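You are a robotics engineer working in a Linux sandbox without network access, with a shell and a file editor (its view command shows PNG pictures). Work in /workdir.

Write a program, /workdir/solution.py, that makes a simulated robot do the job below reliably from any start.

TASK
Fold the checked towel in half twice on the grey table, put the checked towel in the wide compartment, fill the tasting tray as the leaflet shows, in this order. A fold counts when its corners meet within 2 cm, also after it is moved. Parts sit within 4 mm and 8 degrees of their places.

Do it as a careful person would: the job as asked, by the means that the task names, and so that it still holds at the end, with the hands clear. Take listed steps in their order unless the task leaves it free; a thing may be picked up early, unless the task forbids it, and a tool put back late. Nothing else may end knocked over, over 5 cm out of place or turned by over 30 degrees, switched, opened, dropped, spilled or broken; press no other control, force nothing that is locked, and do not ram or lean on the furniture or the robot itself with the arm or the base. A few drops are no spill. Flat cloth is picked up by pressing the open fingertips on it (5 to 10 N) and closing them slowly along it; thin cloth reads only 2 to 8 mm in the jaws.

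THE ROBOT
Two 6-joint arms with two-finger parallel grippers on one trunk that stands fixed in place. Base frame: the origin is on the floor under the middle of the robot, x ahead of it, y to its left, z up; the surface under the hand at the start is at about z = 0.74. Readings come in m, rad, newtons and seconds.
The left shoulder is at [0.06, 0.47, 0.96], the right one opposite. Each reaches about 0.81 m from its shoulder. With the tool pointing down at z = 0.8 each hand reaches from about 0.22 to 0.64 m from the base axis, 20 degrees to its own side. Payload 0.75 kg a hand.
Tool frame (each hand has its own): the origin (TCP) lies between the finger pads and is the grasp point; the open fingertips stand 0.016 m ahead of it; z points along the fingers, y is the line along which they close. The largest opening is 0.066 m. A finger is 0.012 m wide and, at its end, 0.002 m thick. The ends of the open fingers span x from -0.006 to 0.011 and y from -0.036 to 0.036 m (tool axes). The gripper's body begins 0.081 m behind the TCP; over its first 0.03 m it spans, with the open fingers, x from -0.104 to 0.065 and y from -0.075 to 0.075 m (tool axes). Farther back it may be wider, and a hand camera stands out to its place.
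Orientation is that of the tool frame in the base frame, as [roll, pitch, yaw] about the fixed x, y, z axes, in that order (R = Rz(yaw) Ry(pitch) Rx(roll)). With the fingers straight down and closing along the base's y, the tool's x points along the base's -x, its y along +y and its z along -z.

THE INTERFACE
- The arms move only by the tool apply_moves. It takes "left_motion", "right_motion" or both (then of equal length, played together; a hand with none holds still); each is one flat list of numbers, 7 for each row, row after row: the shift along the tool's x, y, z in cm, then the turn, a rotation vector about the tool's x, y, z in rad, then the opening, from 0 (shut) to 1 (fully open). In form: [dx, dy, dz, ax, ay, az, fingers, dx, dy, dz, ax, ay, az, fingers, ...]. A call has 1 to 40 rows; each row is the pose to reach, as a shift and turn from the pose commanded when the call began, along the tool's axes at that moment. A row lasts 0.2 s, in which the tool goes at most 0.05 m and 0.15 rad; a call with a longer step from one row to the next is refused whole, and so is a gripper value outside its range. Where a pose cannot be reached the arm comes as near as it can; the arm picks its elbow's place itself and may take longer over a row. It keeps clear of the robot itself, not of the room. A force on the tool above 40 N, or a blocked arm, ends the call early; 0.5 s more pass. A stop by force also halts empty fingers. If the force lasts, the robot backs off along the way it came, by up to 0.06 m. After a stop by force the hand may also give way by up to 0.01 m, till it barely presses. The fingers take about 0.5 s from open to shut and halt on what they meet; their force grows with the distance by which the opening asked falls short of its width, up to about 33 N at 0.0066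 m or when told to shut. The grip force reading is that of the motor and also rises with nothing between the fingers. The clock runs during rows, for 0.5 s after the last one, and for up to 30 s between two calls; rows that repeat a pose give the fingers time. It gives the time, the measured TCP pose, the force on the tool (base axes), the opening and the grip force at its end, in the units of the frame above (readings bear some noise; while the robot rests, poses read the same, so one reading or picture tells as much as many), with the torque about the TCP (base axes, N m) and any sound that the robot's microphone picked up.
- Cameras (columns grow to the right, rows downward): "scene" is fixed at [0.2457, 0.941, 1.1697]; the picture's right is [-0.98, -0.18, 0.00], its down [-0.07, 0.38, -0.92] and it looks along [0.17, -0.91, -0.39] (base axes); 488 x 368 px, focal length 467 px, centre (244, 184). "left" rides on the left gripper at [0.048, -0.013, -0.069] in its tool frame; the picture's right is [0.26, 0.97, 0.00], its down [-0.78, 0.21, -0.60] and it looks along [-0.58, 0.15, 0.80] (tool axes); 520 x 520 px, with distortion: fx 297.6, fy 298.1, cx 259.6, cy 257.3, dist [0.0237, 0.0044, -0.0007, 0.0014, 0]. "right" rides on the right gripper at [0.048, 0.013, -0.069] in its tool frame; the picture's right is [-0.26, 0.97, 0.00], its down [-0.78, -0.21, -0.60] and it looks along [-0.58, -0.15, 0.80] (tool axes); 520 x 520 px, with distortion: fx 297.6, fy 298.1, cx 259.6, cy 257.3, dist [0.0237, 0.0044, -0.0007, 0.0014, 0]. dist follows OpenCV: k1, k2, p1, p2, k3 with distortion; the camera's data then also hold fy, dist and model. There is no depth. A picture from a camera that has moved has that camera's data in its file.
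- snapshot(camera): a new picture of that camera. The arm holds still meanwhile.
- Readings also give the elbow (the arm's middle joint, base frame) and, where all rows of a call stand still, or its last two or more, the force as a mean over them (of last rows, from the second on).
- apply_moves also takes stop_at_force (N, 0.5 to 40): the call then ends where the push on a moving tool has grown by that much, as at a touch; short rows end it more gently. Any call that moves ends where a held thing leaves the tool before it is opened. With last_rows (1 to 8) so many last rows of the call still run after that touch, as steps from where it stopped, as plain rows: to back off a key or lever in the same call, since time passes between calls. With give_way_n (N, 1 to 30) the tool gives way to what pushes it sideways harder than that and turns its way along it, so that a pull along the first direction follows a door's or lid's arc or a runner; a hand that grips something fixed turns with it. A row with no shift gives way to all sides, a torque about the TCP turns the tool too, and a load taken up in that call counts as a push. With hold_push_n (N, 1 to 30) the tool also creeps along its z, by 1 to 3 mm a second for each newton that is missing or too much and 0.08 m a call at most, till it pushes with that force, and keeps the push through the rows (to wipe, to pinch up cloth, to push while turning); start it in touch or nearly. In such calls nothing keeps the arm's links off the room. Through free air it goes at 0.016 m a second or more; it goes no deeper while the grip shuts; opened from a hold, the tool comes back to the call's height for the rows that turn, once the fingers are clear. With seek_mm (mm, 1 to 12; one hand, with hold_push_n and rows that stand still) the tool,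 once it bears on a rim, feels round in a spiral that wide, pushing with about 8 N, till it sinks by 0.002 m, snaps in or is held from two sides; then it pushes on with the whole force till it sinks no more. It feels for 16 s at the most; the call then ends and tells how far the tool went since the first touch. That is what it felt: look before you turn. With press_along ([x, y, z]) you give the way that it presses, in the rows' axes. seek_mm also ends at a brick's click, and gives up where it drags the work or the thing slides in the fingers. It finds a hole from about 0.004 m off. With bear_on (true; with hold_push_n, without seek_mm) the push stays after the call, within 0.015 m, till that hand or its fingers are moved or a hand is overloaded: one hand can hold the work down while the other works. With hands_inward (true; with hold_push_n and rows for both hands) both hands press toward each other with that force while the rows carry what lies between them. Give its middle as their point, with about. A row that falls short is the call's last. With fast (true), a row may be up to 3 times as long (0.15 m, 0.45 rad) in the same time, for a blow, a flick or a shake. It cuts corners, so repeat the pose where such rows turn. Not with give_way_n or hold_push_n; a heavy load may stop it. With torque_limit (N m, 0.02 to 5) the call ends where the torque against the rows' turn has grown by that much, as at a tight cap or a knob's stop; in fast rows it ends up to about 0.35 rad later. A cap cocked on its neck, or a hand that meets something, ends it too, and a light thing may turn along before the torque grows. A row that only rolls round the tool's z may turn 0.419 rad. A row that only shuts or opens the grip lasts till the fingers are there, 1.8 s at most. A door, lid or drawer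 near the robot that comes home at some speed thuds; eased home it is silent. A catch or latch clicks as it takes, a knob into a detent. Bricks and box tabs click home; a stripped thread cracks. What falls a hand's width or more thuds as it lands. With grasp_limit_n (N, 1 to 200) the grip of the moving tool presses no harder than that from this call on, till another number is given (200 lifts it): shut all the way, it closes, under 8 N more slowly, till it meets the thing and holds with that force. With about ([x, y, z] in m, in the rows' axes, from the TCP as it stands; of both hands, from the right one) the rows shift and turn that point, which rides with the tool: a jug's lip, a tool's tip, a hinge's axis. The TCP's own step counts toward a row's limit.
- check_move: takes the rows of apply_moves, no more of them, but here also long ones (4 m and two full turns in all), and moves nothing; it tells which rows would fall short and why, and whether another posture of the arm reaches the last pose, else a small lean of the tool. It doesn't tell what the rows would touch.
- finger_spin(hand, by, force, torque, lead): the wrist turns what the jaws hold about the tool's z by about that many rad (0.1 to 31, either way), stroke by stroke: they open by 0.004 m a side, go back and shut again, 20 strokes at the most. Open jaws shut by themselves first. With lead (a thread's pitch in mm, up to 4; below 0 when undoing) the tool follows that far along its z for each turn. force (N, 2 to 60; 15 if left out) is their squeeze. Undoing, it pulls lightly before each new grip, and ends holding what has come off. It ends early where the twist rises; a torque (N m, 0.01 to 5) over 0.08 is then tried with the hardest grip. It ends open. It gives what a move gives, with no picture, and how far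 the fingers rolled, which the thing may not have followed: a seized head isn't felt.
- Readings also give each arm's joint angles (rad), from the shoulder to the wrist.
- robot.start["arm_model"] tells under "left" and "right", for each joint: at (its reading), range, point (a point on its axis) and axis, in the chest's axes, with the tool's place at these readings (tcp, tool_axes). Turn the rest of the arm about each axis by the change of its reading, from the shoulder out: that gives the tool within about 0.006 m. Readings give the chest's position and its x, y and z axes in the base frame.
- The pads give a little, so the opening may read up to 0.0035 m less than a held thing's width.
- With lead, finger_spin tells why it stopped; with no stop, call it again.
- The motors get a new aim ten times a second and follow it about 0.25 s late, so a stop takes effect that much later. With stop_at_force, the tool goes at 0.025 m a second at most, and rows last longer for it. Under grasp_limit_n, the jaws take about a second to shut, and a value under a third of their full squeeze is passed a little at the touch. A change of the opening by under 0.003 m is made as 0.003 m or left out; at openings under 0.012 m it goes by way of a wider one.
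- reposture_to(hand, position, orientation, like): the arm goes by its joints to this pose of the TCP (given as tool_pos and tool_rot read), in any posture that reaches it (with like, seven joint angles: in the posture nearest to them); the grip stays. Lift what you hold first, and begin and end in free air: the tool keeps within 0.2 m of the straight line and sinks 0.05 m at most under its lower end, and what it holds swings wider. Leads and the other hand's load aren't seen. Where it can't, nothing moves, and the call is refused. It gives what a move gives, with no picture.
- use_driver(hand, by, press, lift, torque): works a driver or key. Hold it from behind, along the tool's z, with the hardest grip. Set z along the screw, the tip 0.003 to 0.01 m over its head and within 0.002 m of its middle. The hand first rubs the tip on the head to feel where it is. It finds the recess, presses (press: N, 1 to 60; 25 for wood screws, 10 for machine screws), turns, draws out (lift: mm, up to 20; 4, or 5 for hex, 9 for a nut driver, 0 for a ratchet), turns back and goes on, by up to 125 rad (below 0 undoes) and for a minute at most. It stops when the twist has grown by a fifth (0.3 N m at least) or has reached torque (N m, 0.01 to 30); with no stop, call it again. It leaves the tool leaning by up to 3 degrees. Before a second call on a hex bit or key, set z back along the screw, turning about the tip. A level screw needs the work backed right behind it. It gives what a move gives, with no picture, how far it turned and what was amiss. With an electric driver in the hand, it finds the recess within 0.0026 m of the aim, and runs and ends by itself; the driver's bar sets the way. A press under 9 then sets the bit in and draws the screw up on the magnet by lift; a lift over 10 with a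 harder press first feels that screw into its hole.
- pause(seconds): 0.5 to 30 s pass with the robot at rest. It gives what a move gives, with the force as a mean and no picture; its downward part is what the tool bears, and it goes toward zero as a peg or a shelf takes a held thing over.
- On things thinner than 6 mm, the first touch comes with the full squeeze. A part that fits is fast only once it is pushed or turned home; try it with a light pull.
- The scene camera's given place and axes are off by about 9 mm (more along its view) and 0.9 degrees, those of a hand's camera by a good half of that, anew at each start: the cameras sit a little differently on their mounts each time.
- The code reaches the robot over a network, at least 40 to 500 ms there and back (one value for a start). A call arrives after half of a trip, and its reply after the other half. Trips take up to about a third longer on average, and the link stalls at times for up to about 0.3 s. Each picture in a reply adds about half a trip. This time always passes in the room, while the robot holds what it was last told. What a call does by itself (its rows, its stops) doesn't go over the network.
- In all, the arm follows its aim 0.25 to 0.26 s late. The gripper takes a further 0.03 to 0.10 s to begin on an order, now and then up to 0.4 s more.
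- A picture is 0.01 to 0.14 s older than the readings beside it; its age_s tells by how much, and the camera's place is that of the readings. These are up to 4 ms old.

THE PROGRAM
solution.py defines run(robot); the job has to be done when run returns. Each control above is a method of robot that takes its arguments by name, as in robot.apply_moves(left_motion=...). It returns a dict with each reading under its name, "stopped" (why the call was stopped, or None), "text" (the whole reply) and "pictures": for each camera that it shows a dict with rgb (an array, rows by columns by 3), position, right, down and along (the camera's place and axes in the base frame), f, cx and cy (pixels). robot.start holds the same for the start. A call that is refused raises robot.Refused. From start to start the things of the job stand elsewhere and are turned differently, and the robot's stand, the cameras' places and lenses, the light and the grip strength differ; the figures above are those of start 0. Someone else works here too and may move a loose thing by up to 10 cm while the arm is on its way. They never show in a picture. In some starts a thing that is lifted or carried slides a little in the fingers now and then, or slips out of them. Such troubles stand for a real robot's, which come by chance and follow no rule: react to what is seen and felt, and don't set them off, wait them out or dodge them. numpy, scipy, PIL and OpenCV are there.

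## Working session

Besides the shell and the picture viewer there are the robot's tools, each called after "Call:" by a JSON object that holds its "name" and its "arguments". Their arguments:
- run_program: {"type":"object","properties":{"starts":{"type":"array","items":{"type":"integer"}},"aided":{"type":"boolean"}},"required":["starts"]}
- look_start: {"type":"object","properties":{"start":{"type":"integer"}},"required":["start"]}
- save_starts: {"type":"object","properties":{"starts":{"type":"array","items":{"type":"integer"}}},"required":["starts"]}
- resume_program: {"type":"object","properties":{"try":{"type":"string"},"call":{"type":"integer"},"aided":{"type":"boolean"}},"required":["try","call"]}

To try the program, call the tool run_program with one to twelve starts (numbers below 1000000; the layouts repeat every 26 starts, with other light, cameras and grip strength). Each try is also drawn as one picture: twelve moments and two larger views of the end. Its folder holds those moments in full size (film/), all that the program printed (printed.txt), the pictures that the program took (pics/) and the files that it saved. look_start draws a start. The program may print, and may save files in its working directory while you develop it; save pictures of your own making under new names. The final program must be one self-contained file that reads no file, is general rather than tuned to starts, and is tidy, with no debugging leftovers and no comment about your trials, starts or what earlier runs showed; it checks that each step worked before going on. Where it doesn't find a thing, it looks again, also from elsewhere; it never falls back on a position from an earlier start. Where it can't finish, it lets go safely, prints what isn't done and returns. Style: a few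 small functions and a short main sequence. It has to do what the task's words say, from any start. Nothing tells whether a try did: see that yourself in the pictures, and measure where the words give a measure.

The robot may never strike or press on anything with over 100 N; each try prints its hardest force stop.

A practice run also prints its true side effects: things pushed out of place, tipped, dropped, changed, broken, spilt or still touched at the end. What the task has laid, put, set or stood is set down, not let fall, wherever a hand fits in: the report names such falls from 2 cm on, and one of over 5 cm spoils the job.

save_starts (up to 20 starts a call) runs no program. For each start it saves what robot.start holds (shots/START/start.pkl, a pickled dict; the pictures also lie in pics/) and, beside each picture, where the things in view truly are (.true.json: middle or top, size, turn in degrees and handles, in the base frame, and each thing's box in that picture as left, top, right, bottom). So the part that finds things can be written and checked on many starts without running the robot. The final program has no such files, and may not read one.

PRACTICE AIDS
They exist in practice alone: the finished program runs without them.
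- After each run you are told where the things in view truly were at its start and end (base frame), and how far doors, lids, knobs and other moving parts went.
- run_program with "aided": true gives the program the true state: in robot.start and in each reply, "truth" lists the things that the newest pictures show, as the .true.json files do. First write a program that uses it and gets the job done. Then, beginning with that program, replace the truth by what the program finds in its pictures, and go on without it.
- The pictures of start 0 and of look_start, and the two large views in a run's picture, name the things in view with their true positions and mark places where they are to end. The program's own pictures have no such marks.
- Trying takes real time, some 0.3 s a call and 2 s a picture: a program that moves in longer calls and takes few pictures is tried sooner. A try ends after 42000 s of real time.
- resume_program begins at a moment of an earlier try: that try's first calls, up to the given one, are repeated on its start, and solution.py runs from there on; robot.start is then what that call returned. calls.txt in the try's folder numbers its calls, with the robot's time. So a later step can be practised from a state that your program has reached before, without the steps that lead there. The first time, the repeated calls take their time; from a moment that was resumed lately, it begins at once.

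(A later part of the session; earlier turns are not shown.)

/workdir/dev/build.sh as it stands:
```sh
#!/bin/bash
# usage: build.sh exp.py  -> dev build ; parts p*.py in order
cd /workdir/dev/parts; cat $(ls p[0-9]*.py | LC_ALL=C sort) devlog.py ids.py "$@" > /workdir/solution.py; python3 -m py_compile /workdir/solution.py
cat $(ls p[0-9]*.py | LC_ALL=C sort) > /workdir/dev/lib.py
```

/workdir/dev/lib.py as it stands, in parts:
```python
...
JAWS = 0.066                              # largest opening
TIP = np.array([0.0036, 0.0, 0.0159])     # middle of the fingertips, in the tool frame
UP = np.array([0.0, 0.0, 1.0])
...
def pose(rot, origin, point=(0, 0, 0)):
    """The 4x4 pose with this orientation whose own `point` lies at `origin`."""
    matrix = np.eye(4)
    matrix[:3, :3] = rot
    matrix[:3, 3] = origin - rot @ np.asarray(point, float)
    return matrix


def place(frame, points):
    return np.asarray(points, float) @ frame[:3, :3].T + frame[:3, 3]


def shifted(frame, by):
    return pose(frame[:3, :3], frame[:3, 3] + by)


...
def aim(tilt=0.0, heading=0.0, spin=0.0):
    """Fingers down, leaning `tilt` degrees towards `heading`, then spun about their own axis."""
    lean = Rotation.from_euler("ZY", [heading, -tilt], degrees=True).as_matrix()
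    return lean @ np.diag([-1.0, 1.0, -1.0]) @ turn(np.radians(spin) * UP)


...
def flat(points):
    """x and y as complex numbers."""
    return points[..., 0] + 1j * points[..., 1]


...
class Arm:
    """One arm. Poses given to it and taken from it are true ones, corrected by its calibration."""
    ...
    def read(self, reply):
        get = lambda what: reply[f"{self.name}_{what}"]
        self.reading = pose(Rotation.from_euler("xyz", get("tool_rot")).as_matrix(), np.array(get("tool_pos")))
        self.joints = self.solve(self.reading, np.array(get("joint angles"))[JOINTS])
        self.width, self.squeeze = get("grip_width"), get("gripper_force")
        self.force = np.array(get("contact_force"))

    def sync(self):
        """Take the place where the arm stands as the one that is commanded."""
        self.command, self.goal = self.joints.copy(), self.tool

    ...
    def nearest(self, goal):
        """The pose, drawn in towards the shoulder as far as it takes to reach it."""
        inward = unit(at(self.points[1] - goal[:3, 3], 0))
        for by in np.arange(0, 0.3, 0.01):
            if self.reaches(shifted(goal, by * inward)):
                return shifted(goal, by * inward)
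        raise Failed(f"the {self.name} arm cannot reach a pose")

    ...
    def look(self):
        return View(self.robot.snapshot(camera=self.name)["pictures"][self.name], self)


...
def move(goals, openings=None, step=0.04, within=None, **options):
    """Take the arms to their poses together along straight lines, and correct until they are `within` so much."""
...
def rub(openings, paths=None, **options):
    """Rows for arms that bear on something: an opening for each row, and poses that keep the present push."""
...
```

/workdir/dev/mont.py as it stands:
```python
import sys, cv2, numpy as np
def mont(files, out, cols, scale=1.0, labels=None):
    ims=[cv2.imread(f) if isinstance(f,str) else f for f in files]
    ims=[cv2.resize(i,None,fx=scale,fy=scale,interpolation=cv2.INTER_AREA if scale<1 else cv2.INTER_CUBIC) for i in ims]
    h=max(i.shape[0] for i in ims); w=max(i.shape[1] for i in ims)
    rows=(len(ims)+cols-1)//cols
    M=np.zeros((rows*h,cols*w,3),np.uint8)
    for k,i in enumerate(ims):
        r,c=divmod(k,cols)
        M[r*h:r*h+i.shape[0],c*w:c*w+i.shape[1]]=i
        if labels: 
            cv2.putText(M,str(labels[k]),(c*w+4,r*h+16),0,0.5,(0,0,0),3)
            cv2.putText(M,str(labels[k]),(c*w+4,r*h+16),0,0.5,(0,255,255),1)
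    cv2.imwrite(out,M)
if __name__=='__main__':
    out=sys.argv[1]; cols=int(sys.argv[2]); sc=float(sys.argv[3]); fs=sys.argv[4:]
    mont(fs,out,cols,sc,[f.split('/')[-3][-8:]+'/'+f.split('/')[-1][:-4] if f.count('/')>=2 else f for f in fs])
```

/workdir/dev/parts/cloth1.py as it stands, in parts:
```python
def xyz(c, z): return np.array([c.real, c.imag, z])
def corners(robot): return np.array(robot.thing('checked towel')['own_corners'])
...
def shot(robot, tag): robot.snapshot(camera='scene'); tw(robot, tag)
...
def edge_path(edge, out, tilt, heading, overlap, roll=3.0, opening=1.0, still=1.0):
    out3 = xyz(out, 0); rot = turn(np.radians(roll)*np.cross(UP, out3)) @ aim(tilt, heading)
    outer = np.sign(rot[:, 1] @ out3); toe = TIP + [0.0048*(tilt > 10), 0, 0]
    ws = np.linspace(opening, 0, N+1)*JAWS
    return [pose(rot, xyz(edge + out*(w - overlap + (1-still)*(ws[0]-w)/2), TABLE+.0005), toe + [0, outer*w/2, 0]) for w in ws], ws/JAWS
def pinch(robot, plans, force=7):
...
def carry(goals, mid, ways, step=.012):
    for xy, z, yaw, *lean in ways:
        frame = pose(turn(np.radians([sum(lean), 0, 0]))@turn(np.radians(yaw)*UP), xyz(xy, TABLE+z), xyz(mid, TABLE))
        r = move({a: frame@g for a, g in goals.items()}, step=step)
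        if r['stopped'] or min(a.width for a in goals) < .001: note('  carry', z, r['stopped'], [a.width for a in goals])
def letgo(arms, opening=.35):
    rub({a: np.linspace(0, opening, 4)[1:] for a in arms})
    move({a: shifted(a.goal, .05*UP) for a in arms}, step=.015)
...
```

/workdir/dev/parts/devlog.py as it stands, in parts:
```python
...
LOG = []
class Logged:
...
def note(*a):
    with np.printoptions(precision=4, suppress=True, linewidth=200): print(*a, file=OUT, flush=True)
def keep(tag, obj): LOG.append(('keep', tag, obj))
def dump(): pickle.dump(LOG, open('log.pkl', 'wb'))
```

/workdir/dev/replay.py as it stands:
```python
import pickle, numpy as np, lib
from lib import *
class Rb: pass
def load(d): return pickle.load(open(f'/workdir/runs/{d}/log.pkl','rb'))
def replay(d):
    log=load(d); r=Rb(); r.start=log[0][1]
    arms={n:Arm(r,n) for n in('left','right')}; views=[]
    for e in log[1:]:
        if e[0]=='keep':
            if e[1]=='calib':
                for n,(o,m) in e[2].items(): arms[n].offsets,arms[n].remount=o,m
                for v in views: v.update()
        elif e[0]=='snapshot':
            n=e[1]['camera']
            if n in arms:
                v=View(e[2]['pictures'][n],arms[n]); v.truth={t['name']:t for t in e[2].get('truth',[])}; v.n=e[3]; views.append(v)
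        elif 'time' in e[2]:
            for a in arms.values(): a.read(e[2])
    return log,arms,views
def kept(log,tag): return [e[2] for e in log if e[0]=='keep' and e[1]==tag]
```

```bash
cd /workdir/runs; for s in 0 1 2 3 4 7 8 10; do cat 010_start$s/out.txt | sed 's/array//g; s/  */ /g' | cut -c1-190 | grep -v '^seen\|^over\|^turned\|forces\|^laid'; done | head -150
```

```text
0 ('top', 0.7, 0.04, 0.04, 1)
gauge (-0.004621879028157437-0.005059512574729738j)
 press [([0.0011, 0.0004, 0.0039]), ([0.0028, 0.0023, 0.0027])] [([ 1.1, -1.2, 10.4]), ([-6.1, -7.3, 8.5])]
 closed [0.0023, 0.0023] [([0.0016, 0.0001, 0.004 ]), ([0.0047, 0.0057, 0.0025])]
fold1 55.6 top 0.757 open 0.54 gaps [11, 8, 402, 403, 409, 396] | [[442, -190, 741], [451, -184, 743], [443, 219, 742], [438, 212, 741]]
 press [([ 0.0025, -0. , 0.0044]), ([0.0044, 0.0029, 0.0026])] [([-8.8, 10.3, 11.5]), ([-2.1, -7.7, 10.1])]
 closed [0.0028, 0.0046] [([ 0.0157, -0.0026, 0.0062]), ([0.0063, 0.0054, 0.0029])]
lift 84.5 top 0.795 open 0.43 gaps [15, 6, 367, 356, 369, 353] | [[408, -177, 741], [416, -164, 743], [443, 191, 742], [437, 189, 741]]
hang 88.9 top 0.981 open 0.13 gaps [61, 50, 99, 67, 119, 74] | [[381, 106, 757], [420, 101, 804], [462, 143, 836], [439, 173, 803]]
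fold2 100.2 top 0.78 open 0.3 gaps [59, 69, 50, 63, 87, 10] | [[388, 85, 741], [428, 41, 741], [475, 84, 741], [418, 44, 741]]
crease (0.34762812097184254-0.13855951257472976j) planned (0.3613386826401046-0.10500000000000001j)
 press [([-0.0006, -0.0013, 0.0017])] [([-1.2, -0.5, 11.2])]
 closed [0.0037] [([ 0.0024, -0.0041, 0.0042])]
hang 125.6 top 1.0 open 0.13 gaps [114, 144, 25, 102, 162, 113] | [[300, -86, 752], [388, -96, 825], [442, -17, 789], [316, -70, 741]]
end 145.6 top 0.804 open 0.29 gaps [100, 219, 77, 68, 150, 177] | [[490, -325, 749], [454, -419, 749], [492, -475, 757], [530, -259, 758]]
1 ('top', 0.5, 0.035, 0.035, 1)
gauge (-0.00044076575358677206-0.002920395841366538j)
 press [([ 0.0033, -0.0028, 0.0023]), ([0.001 , 0.0004, 0.0027])] [([-5.9, 3.8, 10.5]), ([-3.2, -2.7, 11.4])]
 closed [0.0049, 0.0022] [([ 0.0056, -0.0051, 0.0024]), ([-0.0003, 0.0035, 0.0026])]
fold1 62.3 top 0.756 open 0.52 gaps [20, 13, 402, 398, 415, 385] | [[441, -189, 741], [453, -172, 743], [429, 226, 741], [434, 213, 741]]
 press [([ 0.0028, -0.002 , 0.0022]), ([0.0032, 0.0028, 0.0021])] [([-8.1, 8.8, 9.2]), ([-1.7, -4.8, 8.7])]
 closed [0.0023, 0.0016] [([ 0.0121, -0.0087, 0.0042]), ([0.0086, 0.004 , 0.0016])]
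 carry 0.05 None [0.0023, 0.0]
lift 91.8 top 0.793 open 0.48 gaps [35, 6, 382, 358, 388, 352] | [[436, -178, 741], [454, -148, 744], [443, 210, 742], [442, 204, 741]]
 carry 0.215 None [0.0025, 0.0]
hang 96.4 top 0.971 open 0.26 gaps [234, 86, 274, 87, 208, 131] | [[449, -69, 742], [372, 135, 828], [451, 134, 790], [442, 205, 741]]
 carry 0.185 None [0.0025, 0.0]
 carry 0.09 None [0.0025, 0.0]
 carry 0.012 None [0.0025, 0.0]
fold2 108.5 top 0.778 open 0.31 gaps [146, 92, 302, 131, 226, 177] | [[451, -123, 741], [383, 3, 771], [463, 103, 741], [406, 176, 741]]
crease (0.35030923424641325-0.16017039584136655j) planned (0.3628271641013539-0.10500000000000001j)
 press [([0.0012, 0.0023, 0.0022])] [([0.4, 1.3, 6.9])]
 closed [0.0] [([ 0.0012, -0.0038, 0.0018])]
 carry 0.05 None [0.0]
 carry 0.15 None [0.0]
 carry 0.25 None [0.0]
hang 136.4 top 0.778 open 0.31 gaps [146, 92, 302, 131, 226, 177] | [[451, -123, 741], [383, 3, 771], [463, 103, 741], [406, 176, 741]]
 carry 0.25 None [0.0]
 carry 0.19 None [0.0]
 carry 0.095 None [0.0]
 carry 0.022 None [0.0]
end 156.0 top 0.778 open 0.31 gaps [146, 92, 302, 131, 226, 177] | [[451, -123, 741], [383, 3, 771], [463, 103, 741], [406, 176, 741]]
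2 ('edge', 1, 0.04, 0.045, 0)
gauge (-0.001464896004130023-0.0023431349509354174j)
 press [([ 0.0033, -0.0027, 0. ]), ([0.0028, 0.0024, 0.0015])] [([-5.1, 3.3, 9.1]), ([-4.9, -5. , 12. ])]
 closed [0.0, 0.0019] [([ 0.0047, -0.0061, -0.0002]), ([0.0056, 0.0048, 0.0014])]
 carry 0.05 None [0.0, 0.0019]
 carry 0.165 None [0.0, 0.0019]
 carry 0.135 None [0.0, 0.0019]
 carry 0.07 None [0.0, 0.0019]
 carry 0.01 None [0.0, 0.0019]
fold1 60.1 top 0.779 open 0.59 gaps [41, 285, 338, 322, 363, 316] | [[423, -206, 749], [446, -172, 746], [588, 118, 741], [303, 110, 742]]
3 ('top', 0.7, 0.03, 0.03, 1)
gauge (-0.002671587030768488-0.002098151320738359j)
 press [([ 0.0016, -0.0004, 0.0014]), ([0.0037, 0.0029, 0.001 ])] [([-4.5, 2.9, 11.4]), ([-5.2, -5.1, 10.6])]
 closed [0.0043, 0.0] [([ 0.0038, -0.0012, 0.0015]), ([0.0049, 0.0077, 0.0004])]
 carry 0.05 None [0.0022, 0.0]
 carry 0.165 None [0.0022, 0.0]
 carry 0.135 None [0.0022, 0.0]
 carry 0.07 None [0.0022, 0.0]
 carry 0.01 None [0.0022, 0.0]
fold1 64.7 top 0.774 open 0.61 gaps [276, 117, 267, 392, 384, 312] | [[366, -101, 741], [634, -32, 741], [399, 282, 741], [392, 165, 741]]
 press [([ 0.0042, -0.004 , 0.0035]), ([ 0.0027, -0.0225, 0.0508])] [([-5.1, 5.1, 11.3]), ([-1.8, -7.3, 9.9])]
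 closed [0.0016, 0.0] [([ 0.0246, -0.0033, 0.0038]), ([ 0.0028, -0.0218, 0.0514])]
 carry 0.05 None [0.0011, 0.0]
lift 95.7 top 0.774 open 0.57 gaps [272, 110, 271, 335, 381, 274] | [[336, -128, 741], [587, -22, 741], [391, 250, 741], [367, 142, 741]]
4 ('edge', 1, 0.03, 0.04, 1)
gauge (0.007099882559898685-0.006828087194085085j)
 press [([ 0.0016, -0.0014, 0.0023]), ([0.0012, 0.0014, 0.0014])] [([-4.4, 4.4, 9.8]), ([-4.1, -4. , 11. ])]
 closed [0.008, 0.002] [([ 0.0034, -0.0063, 0.0024]), ([0.0011, 0.0025, 0.0015])]
fold1 69.4 top 0.756 open 0.53 gaps [15, 9, 402, 403, 411, 394] | [[437, -192, 741], [450, -184, 743], [443, 219, 742], [442, 210, 741]]
 press [([ 0.0006, -0.0003, 0.0023]), ([0.0028, 0.0012, 0.0018])] [([-9.1, 9.4, 10.2]), ([-1.6, -3.6, 5.7])]
 closed [0.0027, 0.0022] [([ 0.0133, -0.003 , 0.004 ]), ([0.0025, 0.005 , 0.0034])]
lift 95.3 top 0.789 open 0.46 gaps [20, 3, 383, 372, 386, 369] | [[431, -184, 741], [446, -170, 743], [432, 202, 743], [431, 199, 741]]
hang 99.9 top 0.969 open 0.16 gaps [156, 90, 93, 65, 142, 141] | [[312, 64, 741], [451, 100, 804], [416, 152, 784], [336, 154, 741]]
fold2 111.7 top 0.789 open 0.31 gaps [136, 79, 94, 75, 147, 120] | [[306, 28, 741], [442, 41, 741], [425, 115, 741], [346, 114, 741]]
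crease (0.31184988255989865-0.1293280871940851j) planned (0.3725895736080283-0.10500000000000001j)
 press [([ 0.0004, -0.0011, 0.0005])] [([-3.5, -6.2, 10.3])]
 closed [0.0] [([ 0.0015, -0.0025, 0.0009])]
 carry 0.05 None [0.0]
 carry 0.15 None [0.0]
 carry 0.25 None [0.0]
hang 137.7 top 0.799 open 0.33 gaps [136, 77, 95, 76, 148, 118] | [[306, 29, 741], [442, 41, 741], [426, 116, 741], [349, 114, 741]]
 carry 0.25 None [0.0]
 carry 0.19 None [0.0]
 carry 0.095 None [0.0]
 carry 0.022 None [0.0]
end 158.7 top 0.799 open 0.33 gaps [136, 77, 95, 76, 148, 118] | [[306, 29, 741], [442, 41, 741], [426, 116, 741], [349, 114, 741]]
7 ('top', 0.6, 0.035, 0.04, 1)
gauge (-0.006860145381358811+0.0006696302136640908j)
 press [([ 0.0003, 0.0012, -0.0002]), ([0.0032, 0.0024, 0.0006])] [([-3.2, 2.2, 10.4]), ([-5.4, -5. , 9.6])]
 closed [0.0021, 0.0021] [([ 0.0031, 0. , -0.0003]), ([0.0073, 0.0053, 0.0003])]
fold1 70.3 top 0.756 open 0.55 gaps [18, 10, 401, 403, 410, 394] | [[430, -192, 741], [447, -185, 742], [445, 218, 742], [440, 209, 741]]
 press [([ 0.0009, -0.0017, -0. ]), ([0.0011, 0.0033, 0.0007])] [([-8.2, 7.9, 13.2]), ([-2.9, -7.5, 9.2])]
 closed [0.0072, 0.0009] [([ 0.0139, -0.0079, 0.0024]), ([0.006 , 0.0051, 0.0005])]
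 carry 0.05 None [0.0072, 0.0]
lift 98.6 top 0.788 open 0.47 gaps [24, 11, 361, 344, 361, 344] | [[415, -182, 741], [434, -167, 743], [480, 174, 748], [471, 175, 741]]
 carry 0.215 None [0.0072, 0.0]
hang 103.3 top 0.981 open 0.14 gaps [27, 42, 26, 40, 67, 4] | [[460, 101, 784], [462, 98, 811], [459, 86, 850], [459, 101, 810]]
 carry 0.185 None [0.0072, 0.0]
 carry 0.09 None [0.0072, 0.0]
 carry 0.012 None [0.0072, 0.0]
fold2 120.7 top 0.783 open 0.23 gaps [24, 40, 55, 40, 19, 65] | [[480, 33, 741], [474, 9, 741], [469, 49, 741], [430, 58, 743]]
crease (0.38138985461864117-0.1590803697863359j) planned (0.3541838591641948-0.10500000000000001j)
 press [([ 0.0004, 0.0003, -0.0004])] [([-5.1, -5.1, 6.6])]
 closed [0.0] [([ 0.0014, -0.0014, -0.0001])]
 carry 0.05 None [0.0]
 carry 0.15 None [0.0]
 carry 0.25 None [0.0]
hang 149.3 top 0.782 open 0.23 gaps [24, 40, 55, 41, 19, 65] | [[480, 33, 741], [474, 9, 741], [470, 50, 741], [430, 58, 743]]
 carry 0.25 None [0.0]
 carry 0.19 None [0.0]
 carry 0.095 None [0.0]
 carry 0.022 None [0.0]
end 169.8 top 0.782 open 0.23 gaps [24, 40, 55, 41, 19, 65] | [[480, 33, 741], [474, 9, 741], [470, 50, 741], [430, 58, 743]]
8 ('edge', 1, 0.035, 0.035, 1)
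gauge (0.0014425627918560752+0.0015174054008210702j)
 press [([ 0.0024, -0.0025, 0.0023]), ([0.0003, 0.0002, 0.0009])] [([-3.3, 3.1, 6.4]), ([-0.7, -0.8, 11.9])]
 closed [0.0024, 0.0022] [([ 0.0023, -0.0054, 0.0021]), ([-0.0006, 0.0029, 0.0008])]
fold1 57.1 top 0.756 open 0.55 gaps [15, 9, 402, 403, 411, 394] | [[434, -183, 741], [447, -175, 743], [446, 228, 742], [443, 219, 741]]
 press [([ 0.0041, -0.0015, 0.002 ]), ([0.0036, 0.0025, 0.0015])] [([-5.6, 6.7, 13.1]), ([-3.5, -6.5, 8.1])]
 closed [0.0073, 0.0] [([ 0.0197, -0.0033, 0.004 ]), ([-0.0129, 0.0091, 0.0015])]
 carry 0.05 None [0.0073, 0.0]
lift 81.3 top 0.794 open 0.48 gaps [27, 10, 377, 349, 370, 356] | [[439, -174, 741], [457, -153, 743], [463, 196, 742], [455, 203, 741]]
 carry 0.215 None [0.0073, 0.0]
hang 85.6 top 0.976 open 0.21 gaps [242, 148, 315, 64, 224, 97] | [[411, -85, 750], [445, 150, 798], [480, 111, 836], [470, 225, 741]]
 carry 0.185 None [0.0073, 0.0]
 carry 0.09 None [0.007, 0.0]
 carry 0.012 None [0.007, 0.0]
fold2 101.8 top 0.793 open 0.26 gaps [182, 186, 317, 48, 169, 145] | [[407, -126, 743], [432, 55, 742], [473, 30, 742], [377, 190, 741]]
crease (0.34869256279185606-0.15823259459917893j) planned (0.3659888435626514-0.10500000000000001j)
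 press [([-0.0014, -0.0004, -0.0001])] [([-4., -4., 12.])]
 closed [0.0] [([ 0.0008, -0.0044, 0.0002])]
 carry 0.05 None [0.0]
 carry 0.15 None [0.0]
 carry 0.25 None [0.0]
hang 125.6 top 0.793 open 0.26 gaps [182, 186, 317, 48, 169, 145] | [[407, -126, 743], [432, 55, 742], [473, 30, 742], [377, 190, 741]]
 carry 0.25 None [0.0]
 carry 0.19 None [0.0]
 carry 0.095 None [0.0]
 carry 0.022 None [0.0]
end 144.6 top 0.793 open 0.26 gaps [182, 186, 317, 48, 169, 145] | [[407, -126, 743], [432, 55, 742], [473, 30, 742], [377, 190, 741]]
10 ('top', 0.8, 0.045, 0.05, 0)
gauge (0.006871061130693995+0.001726881346743106j)
 press [([ 0.0038, -0.0031, 0.003 ]), ([0.0042, 0.0039, 0.0026])] [([-8.1, 4.4, 10.3]), ([-3. , -3.9, 9.3])]
 closed [0.0021, 0.0021] [([ 0.0066, -0.0047, 0.0027]), ([0.0048, 0.0069, 0.0026])]
fold1 52.9 top 0.756 open 0.54 gaps [10, 9, 402, 403, 409, 396] | [[436, -190, 741], [444, -184, 743], [448, 219, 743], [442, 212, 741]]
 press [([ 0.0037, -0.001 , 0.0021]), ([0.0025, 0.0041, 0.0009])] [([-9.6, 10.5, 11. ]), ([-2.3, -7.5, 9.4])]
 closed [0.0032, 0.0032] [([ 0.0148, -0.0061, 0.0037]), ([0.0077, 0.0051, 0.002 ])]
lift 79.8 top 0.793 open 0.42 gaps [11, 8, 349, 347, 355, 341] | [[390, -169, 741], [399, -162, 743], [447, 182, 743], [440, 177, 741]]
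```

```bash
cd /workdir/runs; sed 's/array//g; s/  */ /g' 010_start10/out.txt | tail -12 | cut -c1-170; for s in 0 10; do ls 010_start$s/pics/*.png | xargs -n1 basename | tr '\n' ' '; echo; done
```

```text
 closed [0.0032, 0.0032] [([ 0.0148, -0.0061, 0.0037]), ([0.0077, 0.0051, 0.002 ])]
lift 79.8 top 0.793 open 0.42 gaps [11, 8, 349, 347, 355, 341] | [[390, -169, 741], [399, -162, 743], [447, 182, 743], [440, 177, 741]]
hang 84.5 top 0.988 open 0.13 gaps [45, 49, 101, 138, 141, 91] | [[400, 95, 777], [417, 67, 808], [476, 181, 859], [450, 139, 854]]
 forces [([ 0.3, -0.8, -4.6]), ([ -3.7, -18.1, -3.4])] [0.003, 0.0032]
laid 92.7 top 0.78 open 0.26 gaps [39, 15, 25, 60, 40, 51] | [[422, 60, 741], [432, 22, 741], [459, 76, 741], [444, 72, 741]]
fold2 111.2 top 0.779 open 0.27 gaps [39, 14, 25, 60, 39, 52] | [[422, 60, 741], [432, 22, 741], [458, 77, 741], [444, 73, 741]]
crease (0.37087106113069396-0.13727311865325692j) planned (0.3719176765871729-0.10500000000000001j)
 press [([-0.0003, 0.0006, 0.0017])] [([-3. , -2.9, 11.6])]
 closed [0.0034] [([0.0004, 0.0057, 0.0039])]
hang 143.2 top 1.014 open 0.14 gaps [177, 75, 155, 74, 173, 141] | [[283, -122, 741], [416, -117, 859], [440, -78, 800], [415, -39, 741]]
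turned 147.8 top 1.014 open 0.16 gaps [211, 217, 66, 87, 223, 224] | [[442, -268, 755], [477, -448, 861], [537, -465, 800], [507, -256, 749]]
end 163.6 top 0.799 open 0.31 gaps [157, 203, 83, 75, 196, 193] | [[427, -288, 773], [442, -443, 749], [515, -462, 751], [502, -259, 749]]
000_left.png 000_right.png 000_scene.png 002_left.png 003_right.png 005_left.png 006_right.png 009_left.png 010_right.png 012_left.png 013_right.png 016_left.png 017_right.png 019_left.png 020_right.png 039_scene.png 041_left.png 042_right.png 045_left.png 046_right.png 047_scene.png 051_scene.png 062_left.png 063_right.png 065_scene.png 067_scene.png 072_scene.png 075_scene.png 077_left.png 078_right.png 081_left.png 083_right.png 089_right.png 095_scene.png 097_scene.png 105_right.png 106_scene.png 108_right.png 109_left.png 111_right.png 112_left.png 115_left.png 117_left.png 119_left.png 121_left.png 123_left.png 
000_left.png 000_right.png 000_scene.png 002_left.png 003_right.png 005_left.png 006_right.png 009_left.png 010_right.png 012_left.png 013_right.png 016_left.png 017_right.png 019_left.png 020_right.png 038_scene.png 040_left.png 041_right.png 044_left.png 045_right.png 046_scene.png 050_scene.png 056_left.png 057_right.png 059_scene.png 061_scene.png 066_scene.png 070_scene.png 072_left.png 073_right.png 076_left.png 078_right.png 085_right.png 090_scene.png 092_scene.png 100_right.png 101_scene.png 103_right.png 104_left.png 106_right.png 107_left.png 110_left.png 112_left.png 114_left.png 116_left.png 118_left.png 
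```

```bash
cd /workdir/runs/010_start0/pics; python3 /workdir/dev/mont.py /workdir/dev/m.png 4 0.9 041_left.png 042_right.png 051_scene.png 062_left.png 063_right.png 065_scene.png 067_scene.png 072_scene.png 077_left.png 078_right.png 089_right.png 095_scene.png
```

```text
(no output)
```

View /workdir/dev/m.png

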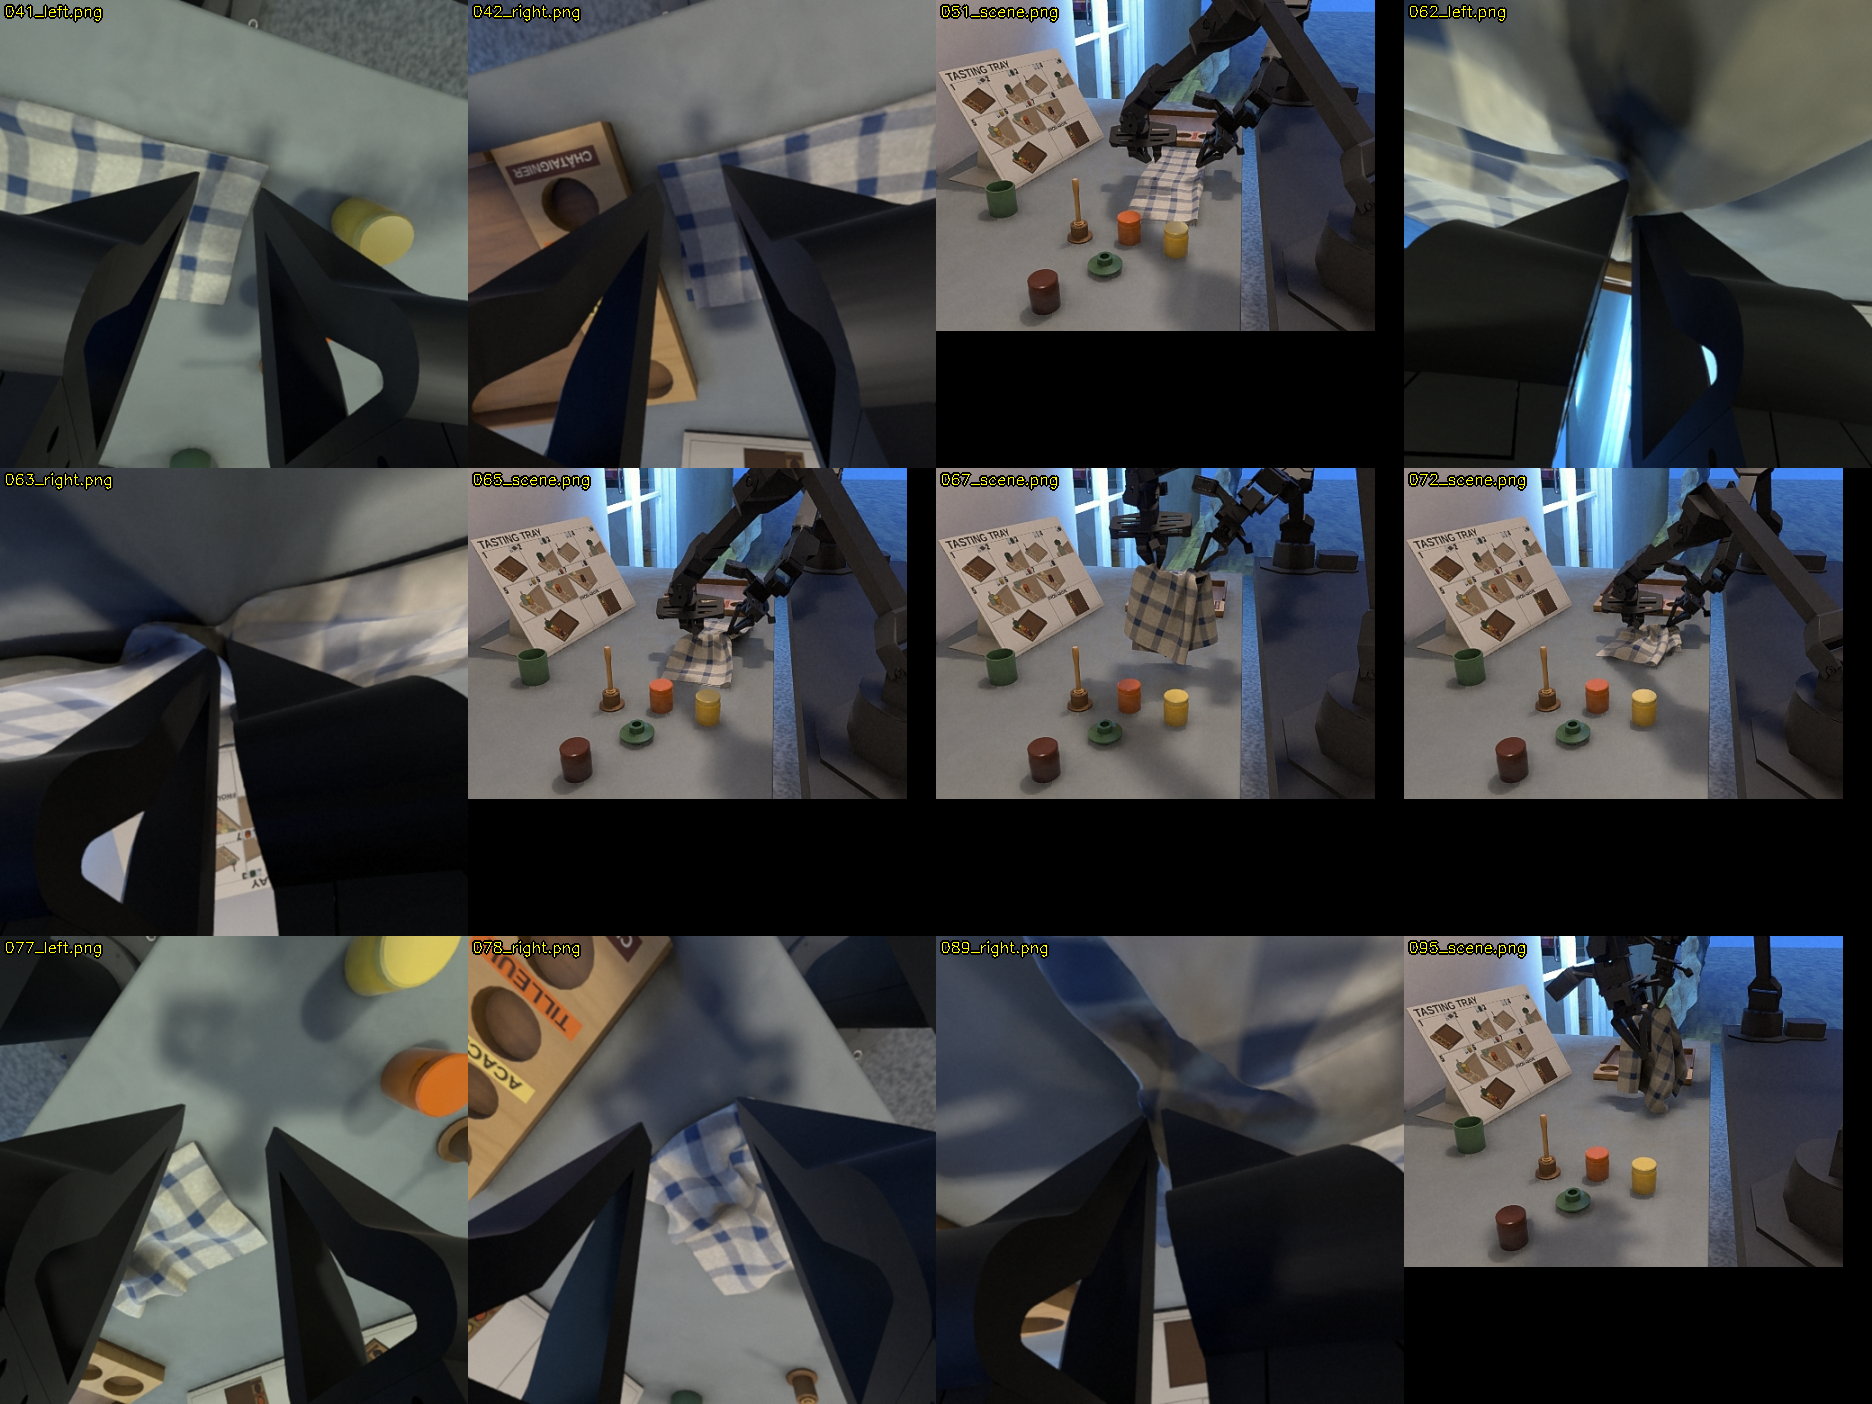

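```bash
cd /workdir
cat runs/009_start*/out.txt | grep '^T' | sort -k2,2n | cut -c1-130; cat runs/010_start0/calls.txt | sed -n 36,50p | cut -c1-150; which gcc cc g++; python3 -c "import mujoco" ; python3 -c "import numba"
```

```text
T 0 k 0 s 0 L bot/top 27 68 R 1 55 w [0.0037, 0.008] [0.0037, 0.0078] gap0 19 8 stopped in row 11 
T 0 k 1 s 7 L bot/top 45 68 R 2 24 w [0.0039, 0.0108] [0.0039, 0.0105] gap0 12 23 stopped in row 14 
T 0 k 3 s 8 L bot/top 1 1 R 1 1 w [0.0086, 0.0049] [0.0084, 0.0049] gap0 26 31 stopped in row 13 
Traceback (most recent call last):
Traceback (most recent call last):
T 1 k 0 s 1 L bot/top 25 27 R 27 47 w [0.0104, 0.004] [0.0101, 0.004] gap0 7 13 
T 1 k 2 s 2 L bot/top 56 61 R 1 23 w [0.0064, 0.0098] [0.0062, 0.0094] gap0 5 24 stopped in row 12 
T 1 k 3 s 10 L bot/top 31 19 R 1 30 w [0.0037, 0.0043] [0.0034, 0.0037] gap0 13 17 
T 2 k 1 s 8 L bot/top 30 17 R 16 33 w [0.0127, 0.0035] [0.0122, 0.0032] gap0 12 6 
T 3 k 0 s 2 L bot/top 1 34 R 58 103 w [0.0083, 0.0035] [0.008, 0.0034] gap0 47 21 
T 3 k 1 s 10 L bot/top 67 68 R 1 40 w [0.0076, 0.0095] [0.0075, 0.0093] gap0 10 25 stopped in row 13 
T 3 k 3 s 0 L bot/top 1 1 R 2 19 w [0.0, 0.0138] [0.0, 0.0069] gap0 61 37 
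T 3 k 4 s 7 L bot/top 69 21 R 2 64 w [0.0084, 0.0048] [0.0081, 0.0048] gap0 46 81 stopped in row 14 
T 4 k 0 s 3 L bot/top 65 70 R 74 79 w [0.0076, 0.0036] [0.0041, 0.0034] gap0 3 8 
T 4 k 2 s 4 L bot/top 60 70 R 64 94 w [0.0067, 0.0045] [0.0055, 0.0045] gap0 2 6 
T 4 k 3 s 1 L bot/top 3 1 R 57 26 w [0.0, 0.0086] [0.0, 0.0056] gap0 6 36 
T 5 k 1 s 0 L bot/top 1 4 R 1 7 w [0.003, 0.0007] [0.0028, 0.0002] gap0 67 39 
T 5 k 2 s 7 L bot/top 62 34 R 2 3 w [0.0048, 0.0015] [0.0048, 0.0] gap0 46 80 stopped in row 13 
T 5 k 4 s 8 L bot/top 1 1 R 6 19 w [0.007, 0.0035] [0.0065, 0.0035] gap0 33 18 
T 6 k 0 s 4 L bot/top 72 74 R 61 91 w [0.0036, 0.0043] [0.0036, 0.0029] gap0 3 6 
T 6 k 1 s 1 L bot/top 2 1 R 64 50 w [0.0, 0.011] [0.0, 0.0074] gap0 6 30 
T 6 k 3 s 2 L bot/top 62 62 R 56 61 w [0.0061, 0.0043] [0.0046, 0.0042] gap0 8 33 
T 6 k 4 s 10 L bot/top 68 69 R 1 41 w [0.0112, 0.0037] [0.0046, 0.0037] gap0 5 12 
T 7 k 0 s 7 L bot/top 60 60 R 62 64 w [0.0084, 0.0075] [0.0051, 0.0063] gap0 20 22 
T 7 k 2 s 8 L bot/top 58 72 R 67 54 w [0.0095, 0.0038] [0.0086, 0.0035] gap0 19 33 
T 8 k 1 s 2 L bot/top 72 77 R 2 95 w [0.0066, 0.0083] [0.0043, 0.0082] gap0 8 23 
T 8 k 2 s 10 L bot/top 64 64 R 1 1 w [0.007, 0.0013] [0.0069, 0.0] gap0 5 19 
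T 8 k 4 s 0 L bot/top 1 1 R 3 20 w [0.0025, 0.0039] [0.0018, 0.0032] gap0 72 40 
T 9 k 0 s 8 L bot/top 1 62 R 59 87 w [0.0024, 0.0043] [0.0024, 0.003] gap0 7 14 
T 9 k 4 s 1 L bot/top 3 1 R 1 19 w [0.0, 0.0022] [0.0, 0.002] gap0 6 34 
T 10 k 0 s 10 L bot/top 62 75 R 37 73 w [0.0045, 0.0032] [0.0042, 0.0032] gap0 6 23 
T 10 k 2 s 0 L bot/top 1 1 R 1 5 w [0.0035, 0.003] [0.0035, 0.0028] gap0 79 58 
T 10 k 3 s 7 L bot/top 70 19 R 2 2 w [0.0084, 0.0105] [0.0081, 0.0102] gap0 64 80 
T 11 k 1 s 4 L bot/top 73 72 R 62 90 w [0.0041, 0.0031] [0.0041, 0.0031] gap0 2 2 
T 11 k 2 s 1 L bot/top 3 1 R 69 64 w [0.0, 0.0085] [0.0, 0.004] gap0 5 22 
T 11 k 4 s 2 L bot/top 62 1 R 59 67 w [0.0046, 0.0038] [0.0046, 0.0038] gap0 3 31 
36 63.5 s apply_moves
37 63.5 s snapshot
38 63.7 s snapshot
39 63.9 s snapshot
40 67.7 s apply_moves
41 69.5 s apply_moves
42 69.6 s snapshot
43 70.7 s apply_moves
44 71.7 s apply_moves
45 72.8 s apply_moves
46 73.8 s apply_moves
47 74.8 s apply_moves
48 76.4 s apply_moves
49 78.2 s apply_moves
50 82.3 s apply_moveswhich: no gcc in (/usr/local/sbin:/usr/local/bin:/usr/sbin:/usr/bin:/sbin:/bin)
which: no cc in (/usr/local/sbin:/usr/local/bin:/usr/sbin:/usr/bin:/sbin:/bin)
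which: no g++ in (/usr/local/sbin:/usr/local/bin:/usr/sbin:/usr/bin:/sbin:/bin)
Traceback (most recent call last):
  File "<string>", line 1, in <module>
    import numba
ModuleNotFoundError: No module named 'numba'
```

```bash
python3 -c "
import mujoco; print(mujoco.__version__)"; python3 -c "import matplotlib; print(matplotlib.__version__)"; nproc; free -g | head -2; sed -n 28,36p /workdir/runs/010_start0/calls.txt; cd /workdir/dev; python3 -c "
from replay import *
log=load('010_start0')
for e in log[1:]:
    if e[0]!='keep' and 30<e[3]<50: print(e[3],e[0],e[1].get('camera',''),e[2].get('time'))
"
```

```text
3.10.0
2
               total        used        free      shared  buff/cache   available
Mem:               3           0           3           0           0           3
28 49.3 s apply_moves
29 52.0 s apply_moves
30 54.0 s apply_moves
31 55.6 s apply_moves
32 55.7 s snapshot
33 59.4 s apply_moves
34 59.5 s snapshot
35 59.7 s snapshot
36 63.5 s apply_moves
31 apply_moves  55.6
32 snapshot scene None
33 apply_moves  59.4
34 snapshot left None
35 snapshot right None
36 apply_moves  63.5
37 snapshot left None
38 snapshot right None
39 snapshot scene None
40 apply_moves  67.7
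41 apply_moves  69.5
42 snapshot scene None
43 apply_moves  70.7
44 apply_moves  71.7
45 apply_moves  72.8
46 apply_moves  73.8
47 apply_moves  74.8
48 apply_moves  76.4
49 apply_moves  78.2Traceback (most recent call last):
  File "<string>", line 1, in <module>
    import matplotlib; print(matplotlib.__version__)
    ^^^^^^^^^^^^^^^^^
ModuleNotFoundError: No module named 'matplotlib'
```

```bash
cd /workdir/dev; cat > mkstate.py <<'EOF'
"""mkstate.py TRY [TRY...]: embed calibration of a try into parts/state.py for resumed runs (dev only)."""
import sys, pickle, base64, zlib
from replay import *
out={}
for d in sys.argv[1:]:
    log=load(d); st=dict(log[0][1]); st['pictures']={k:{a:b for a,b in v.items() if a!='rgb'} for k,v in st['pictures'].items()}
    keeps={e[1]:e[2] for e in log if e[0]=='keep' and e[1] in ('calib','gauge')}
    out[int(d.split('start')[1])]=(st,keeps)
s=base64.b64encode(zlib.compress(pickle.dumps(out))).decode()
open('parts/state.py','w').write(f'''import base64, zlib
STATES = pickle.loads(zlib.decompress(base64.b64decode("{s}")))
def resumed(robot, sid):
    now = robot.start; st, keeps = STATES[sid]
    robot = Logged(robot); robot.start = st; robot.truth = st['truth']; LOG[0] = ('start', st); LOG.append(('resume', {{}}, now, 0))
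    arms = Arm(robot, 'left'), Arm(robot, 'right')
    for a in arms:
        a.offsets, a.remount = keeps['calib'][a.name]; a.read(now); a.sync(); a.opening = a.width/JAWS if a.width > .012 else 0.0
    for k, v in keeps.items(): keep(k, v)
    return robot, arms, keeps['gauge']
''')
EOF
python3 mkstate.py 010_start0 010_start8 010_start10
cat >> parts/cloth1.py <<'EOF'
def gaze(target, far, tilt, heading):
    rot = aim(tilt, heading); d = rot @ np.array([-np.sin(.3), 0, np.cos(.3)])
    return pose(rot, target - far*d, [.048, 0, -.069])
EOF
cat > parts/exp8.py <<'EOF'
def run(robot):
    robot, arms, gauge = resumed(robot, 0); L, R = arms
    try:
        goals = {a: a.tool for a in arms}; mid = flat((L.tip+R.tip)/2); x0 = .295; y = mid.imag*1j + .025j
        carry(goals, mid, [(mid, .05, 0), (x0+.175+y, .165, 0), (x0+.155+y, .135, 0), (x0+.09+y, .07, 0), (x0+.012+y, .010, 0)])
        letgo(arms); shot(robot, 'fold1')
        c = flat(corners(robot)) + gauge
        end = (c[0]+c[1])/2 - .075
        plans = {R: edge_path(end, -1j, 5, 0, .036, opening=.85)}
        move({R: shifted(plans[R][0][0], .05*UP), L: L.nearest(gaze(xyz(end+.08j, .78), .28, 35, -80))}, {L: 1})
        goals = pinch(robot, plans); R.look(); L.look()
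        mid = flat(place(goals[R], TIP))
        carry(goals, mid, [(mid+.01j, .06, 0)]); L.look(); shot(robot, 'lift')
        carry(goals, mid, [(mid-.02j, .21, 0)]); L.look(); shot(robot, 'top')
        c = flat(corners(robot)) + gauge; left = (c[2]+c[3])/2 - .075; note('left end', left)
        move({L: L.nearest(gaze(xyz(left-.03j, .76), .26, 30, -100))})
        goals = {R: pose(aim(25, 0), place(goals[R], TIP), TIP)}
        carry(goals, mid, [(left-.12j, .115, 0)]); L.look(); shot(robot, 'half')
        carry(goals, mid, [(left-.05j, .04, 0)]); L.look(); shot(robot, 'near')
        carry(goals, mid, [(left-.025j, .012, 0)]); L.look(); shot(robot, 'down')
        rub({R: [.2, .4, .6, .6]}); L.look(); shot(robot, 'open')
        move({R: shifted(R.goal, np.array([0, .035, 0]))}, step=.01); L.look(); shot(robot, 'swept')
        move({R: shifted(R.goal, np.array([0, -.04, .08]))}); L.look(); R.look(); shot(robot, 'fold2')
    except Failed as e:
        import traceback; note(traceback.format_exc()[-700:])
    finally:
        dump()
EOF
./build.sh state.py cloth1.py exp8.py; sed -n 18,28p /workdir/runs/010_start0/calls.txt; python3 -c "
from replay import *
log=load('010_start0')
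for e in log[1:]:
    if e[0]=='apply_moves' and 18<e[3]<30: print(e[3],list(e[1]),e[2]['left_grip_width'],e[2]['left_tool_pos'])
"
```

```text
18 16.3 s snapshot
19 23.6 s apply_moves
20 26.4 s apply_moves
21 27.4 s apply_moves
22 29.1 s apply_moves
23 30.9 s apply_moves
24 39.9 s apply_moves
25 41.7 s apply_moves
26 45.2 s apply_moves
27 46.8 s apply_moves
28 49.3 s apply_moves
19 ['left_motion', 'right_motion'] 0.066 [0.3883, 0.192, 0.8926]
20 ['left_motion', 'right_motion'] 0.052 [0.3888, 0.192, 0.7676]
21 ['left_motion', 'right_motion'] 0.052 [0.3878, 0.1923, 0.765]
22 ['left_motion', 'right_motion'] 0.052 [0.3886, 0.1935, 0.7568]
23 ['left_motion', 'right_motion', 'hold_push_n', 'press_along'] 0.052 [0.3886, 0.1936, 0.7568]
24 ['left_motion', 'right_motion', 'hold_push_n', 'press_along'] 0.0023 [0.3891, 0.1933, 0.7568]
25 ['left_motion', 'right_motion'] 0.0023 [0.3883, 0.1951, 0.8001]
26 ['left_motion', 'right_motion'] 0.0023 [0.4721, 0.1946, 0.9189]
27 ['left_motion', 'right_motion'] 0.0023 [0.4537, 0.195, 0.8842]
28 ['left_motion', 'right_motion'] 0.0023 [0.3908, 0.1943, 0.8256]
29 ['left_motion', 'right_motion'] 0.0023 [0.3118, 0.191, 0.7664]
```

Call:
{"name": "resume_program", "arguments": {"try": "runs/010_start0", "call": 24, "aided": true}}

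```text
start 0: the program ran to its end; ended at 91 s after 34 calls; force stops 0; side effects: market towel is still touched; picture: runs/011_start0/film.png
truly, at the start (base frame, m): checked towel middle [0.386, 0.019, 0.741], its own corners [[0.231, -0.188, 0.741], [0.532, -0.186, 0.741], [0.535, 0.216, 0.741], [0.233, 0.214, 0.742]], 100% lying open; grey table top [0.585, -0.05, 0.74], turned -90.0 degrees; wide compartment top [0.41, -0.396, 0.748], turned -90.0 degrees; honey pot middle [0.7, 0.238, 0.77], turned 88.0 degrees; honey dipper middle [0.509, 0.302, 0.803], turned -83.0 degrees; pot lid middle [0.434, 0.385, 0.753], turned 16.0 degrees; pale honey jar middle [0.325, 0.314, 0.765], turned 99.0 degrees; amber honey jar middle [0.415, 0.292, 0.765], turned 18.0 degrees; dark honey jar middle [0.494, 0.485, 0.765], turned 90.0 degrees; tasting tray middle [0.41, -0.355, 0.755], turned -90.0 degrees; dipper stand middle [0.509, 0.302, 0.755], turned -83.0 degrees
truly, at the end (base frame, m): checked towel middle [0.365, 0.013, 0.746], its own corners [[0.43, 0.097, 0.748], [0.445, 0.103, 0.744], [0.446, 0.11, 0.742], [0.439, 0.106, 0.741]], 28% lying open; grey table top [0.585, -0.05, 0.74], turned -90.0 degrees; wide compartment top [0.41, -0.396, 0.748], turned -90.0 degrees; honey pot middle [0.7, 0.238, 0.77], turned 88.0 degrees; honey dipper middle [0.509, 0.302, 0.803], turned -83.0 degrees; pot lid middle [0.434, 0.385, 0.753], turned 16.0 degrees; pale honey jar middle [0.325, 0.314, 0.765], turned 99.0 degrees; amber honey jar middle [0.415, 0.292, 0.765], turned 18.0 degrees; dark honey jar middle [0.494, 0.485, 0.765], turned 90.0 degrees; dipper stand middle [0.509, 0.302, 0.755], turned -83.0 degrees; tasting tray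 middle [0.41, -0.355, 0.755], turned -90.0 degrees; tray leaflet middle [0.773, -0.062, 0.873], turned -103.0 degrees
```

```bash
cd /workdir/runs/011_start0; sed 's/array//g; s/  */ /g' out.txt | cut -c1-200; cd pics; python3 /workdir/dev/mont.py /workdir/dev/m.png 4 0.8 $(ls *_left.png *_right.png | grep -v ^000 | sort)
```

```text
fold1 55.4 top 0.757 open 0.55 gaps [14, 8, 403, 402, 409, 396] | [[435, -164, 741], [447, -157, 743], [443, 245, 743], [438, 239, 741]]
 press [([ 0.0005, -0.0006, 0.0022])] [([-2.1, -1.8, 11.6])]
 closed [0.003] [([ 0.0042, -0.0045, 0.0046])]
lift 70.1 top 0.807 open 0.5 gaps [7, 8, 392, 391, 397, 386] | [[423, -160, 781], [422, -154, 777], [445, 235, 743], [439, 230, 741]]
top 74.0 top 0.963 open 0.37 gaps [9, 8, 363, 356, 365, 353] | [[412, -195, 944], [413, -188, 937], [444, 109, 743], [437, 105, 741]]
left end (0.3608781209718426+0.10194048742527026j)
half 79.5 top 0.875 open 0.28 gaps [15, 8, 197, 194, 202, 189] | [[372, -64, 821], [387, -59, 822], [444, 109, 743], [437, 105, 741]]
near 82.5 top 0.795 open 0.28 gaps [26, 7, 99, 94, 104, 90] | [[410, 11, 758], [429, 21, 774], [444, 109, 743], [438, 105, 741]]
down 84.5 top 0.784 open 0.28 gaps [18, 8, 31, 22, 35, 22] | [[428, 91, 766], [444, 98, 761], [446, 111, 743], [439, 106, 741]]
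open 91.0 top 0.785 open 0.28 gaps [16, 8, 14, 7, 21, 7] | [[430, 97, 748], [445, 103, 744], [446, 110, 742], [439, 106, 741]]
Traceback (most recent call last):
 File "solution.py", line 735, in run
 move({R: shifted(R.goal, np.([0, .035, 0]))}, step=.01); L.look(); shot(robot, 'swept')
 ~~~~^^^^^^^^^^^^^^^^^^^^^^^^^^^^^^^^^^^^^^^^^^^^^^^^^^^^^^^^
 File "solution.py", line 250, in move
 reply = play({arm: between(arm.goal, goal, count) + [goal] for arm, goal in goals.items()}, openings, **options)
 File "solution.py", line 229, in play
 plans[arm] = path, arm.commands(path), np.clip(grips, 0, 1)
 ~~~~~~~~~~~~^^^^^^
 File "solution.py", line 198, in commands
 raise Failed(f"the {self.name} arm cannot reach a pose")
<run_path>.Failed: the right arm cannot reach a pose
```

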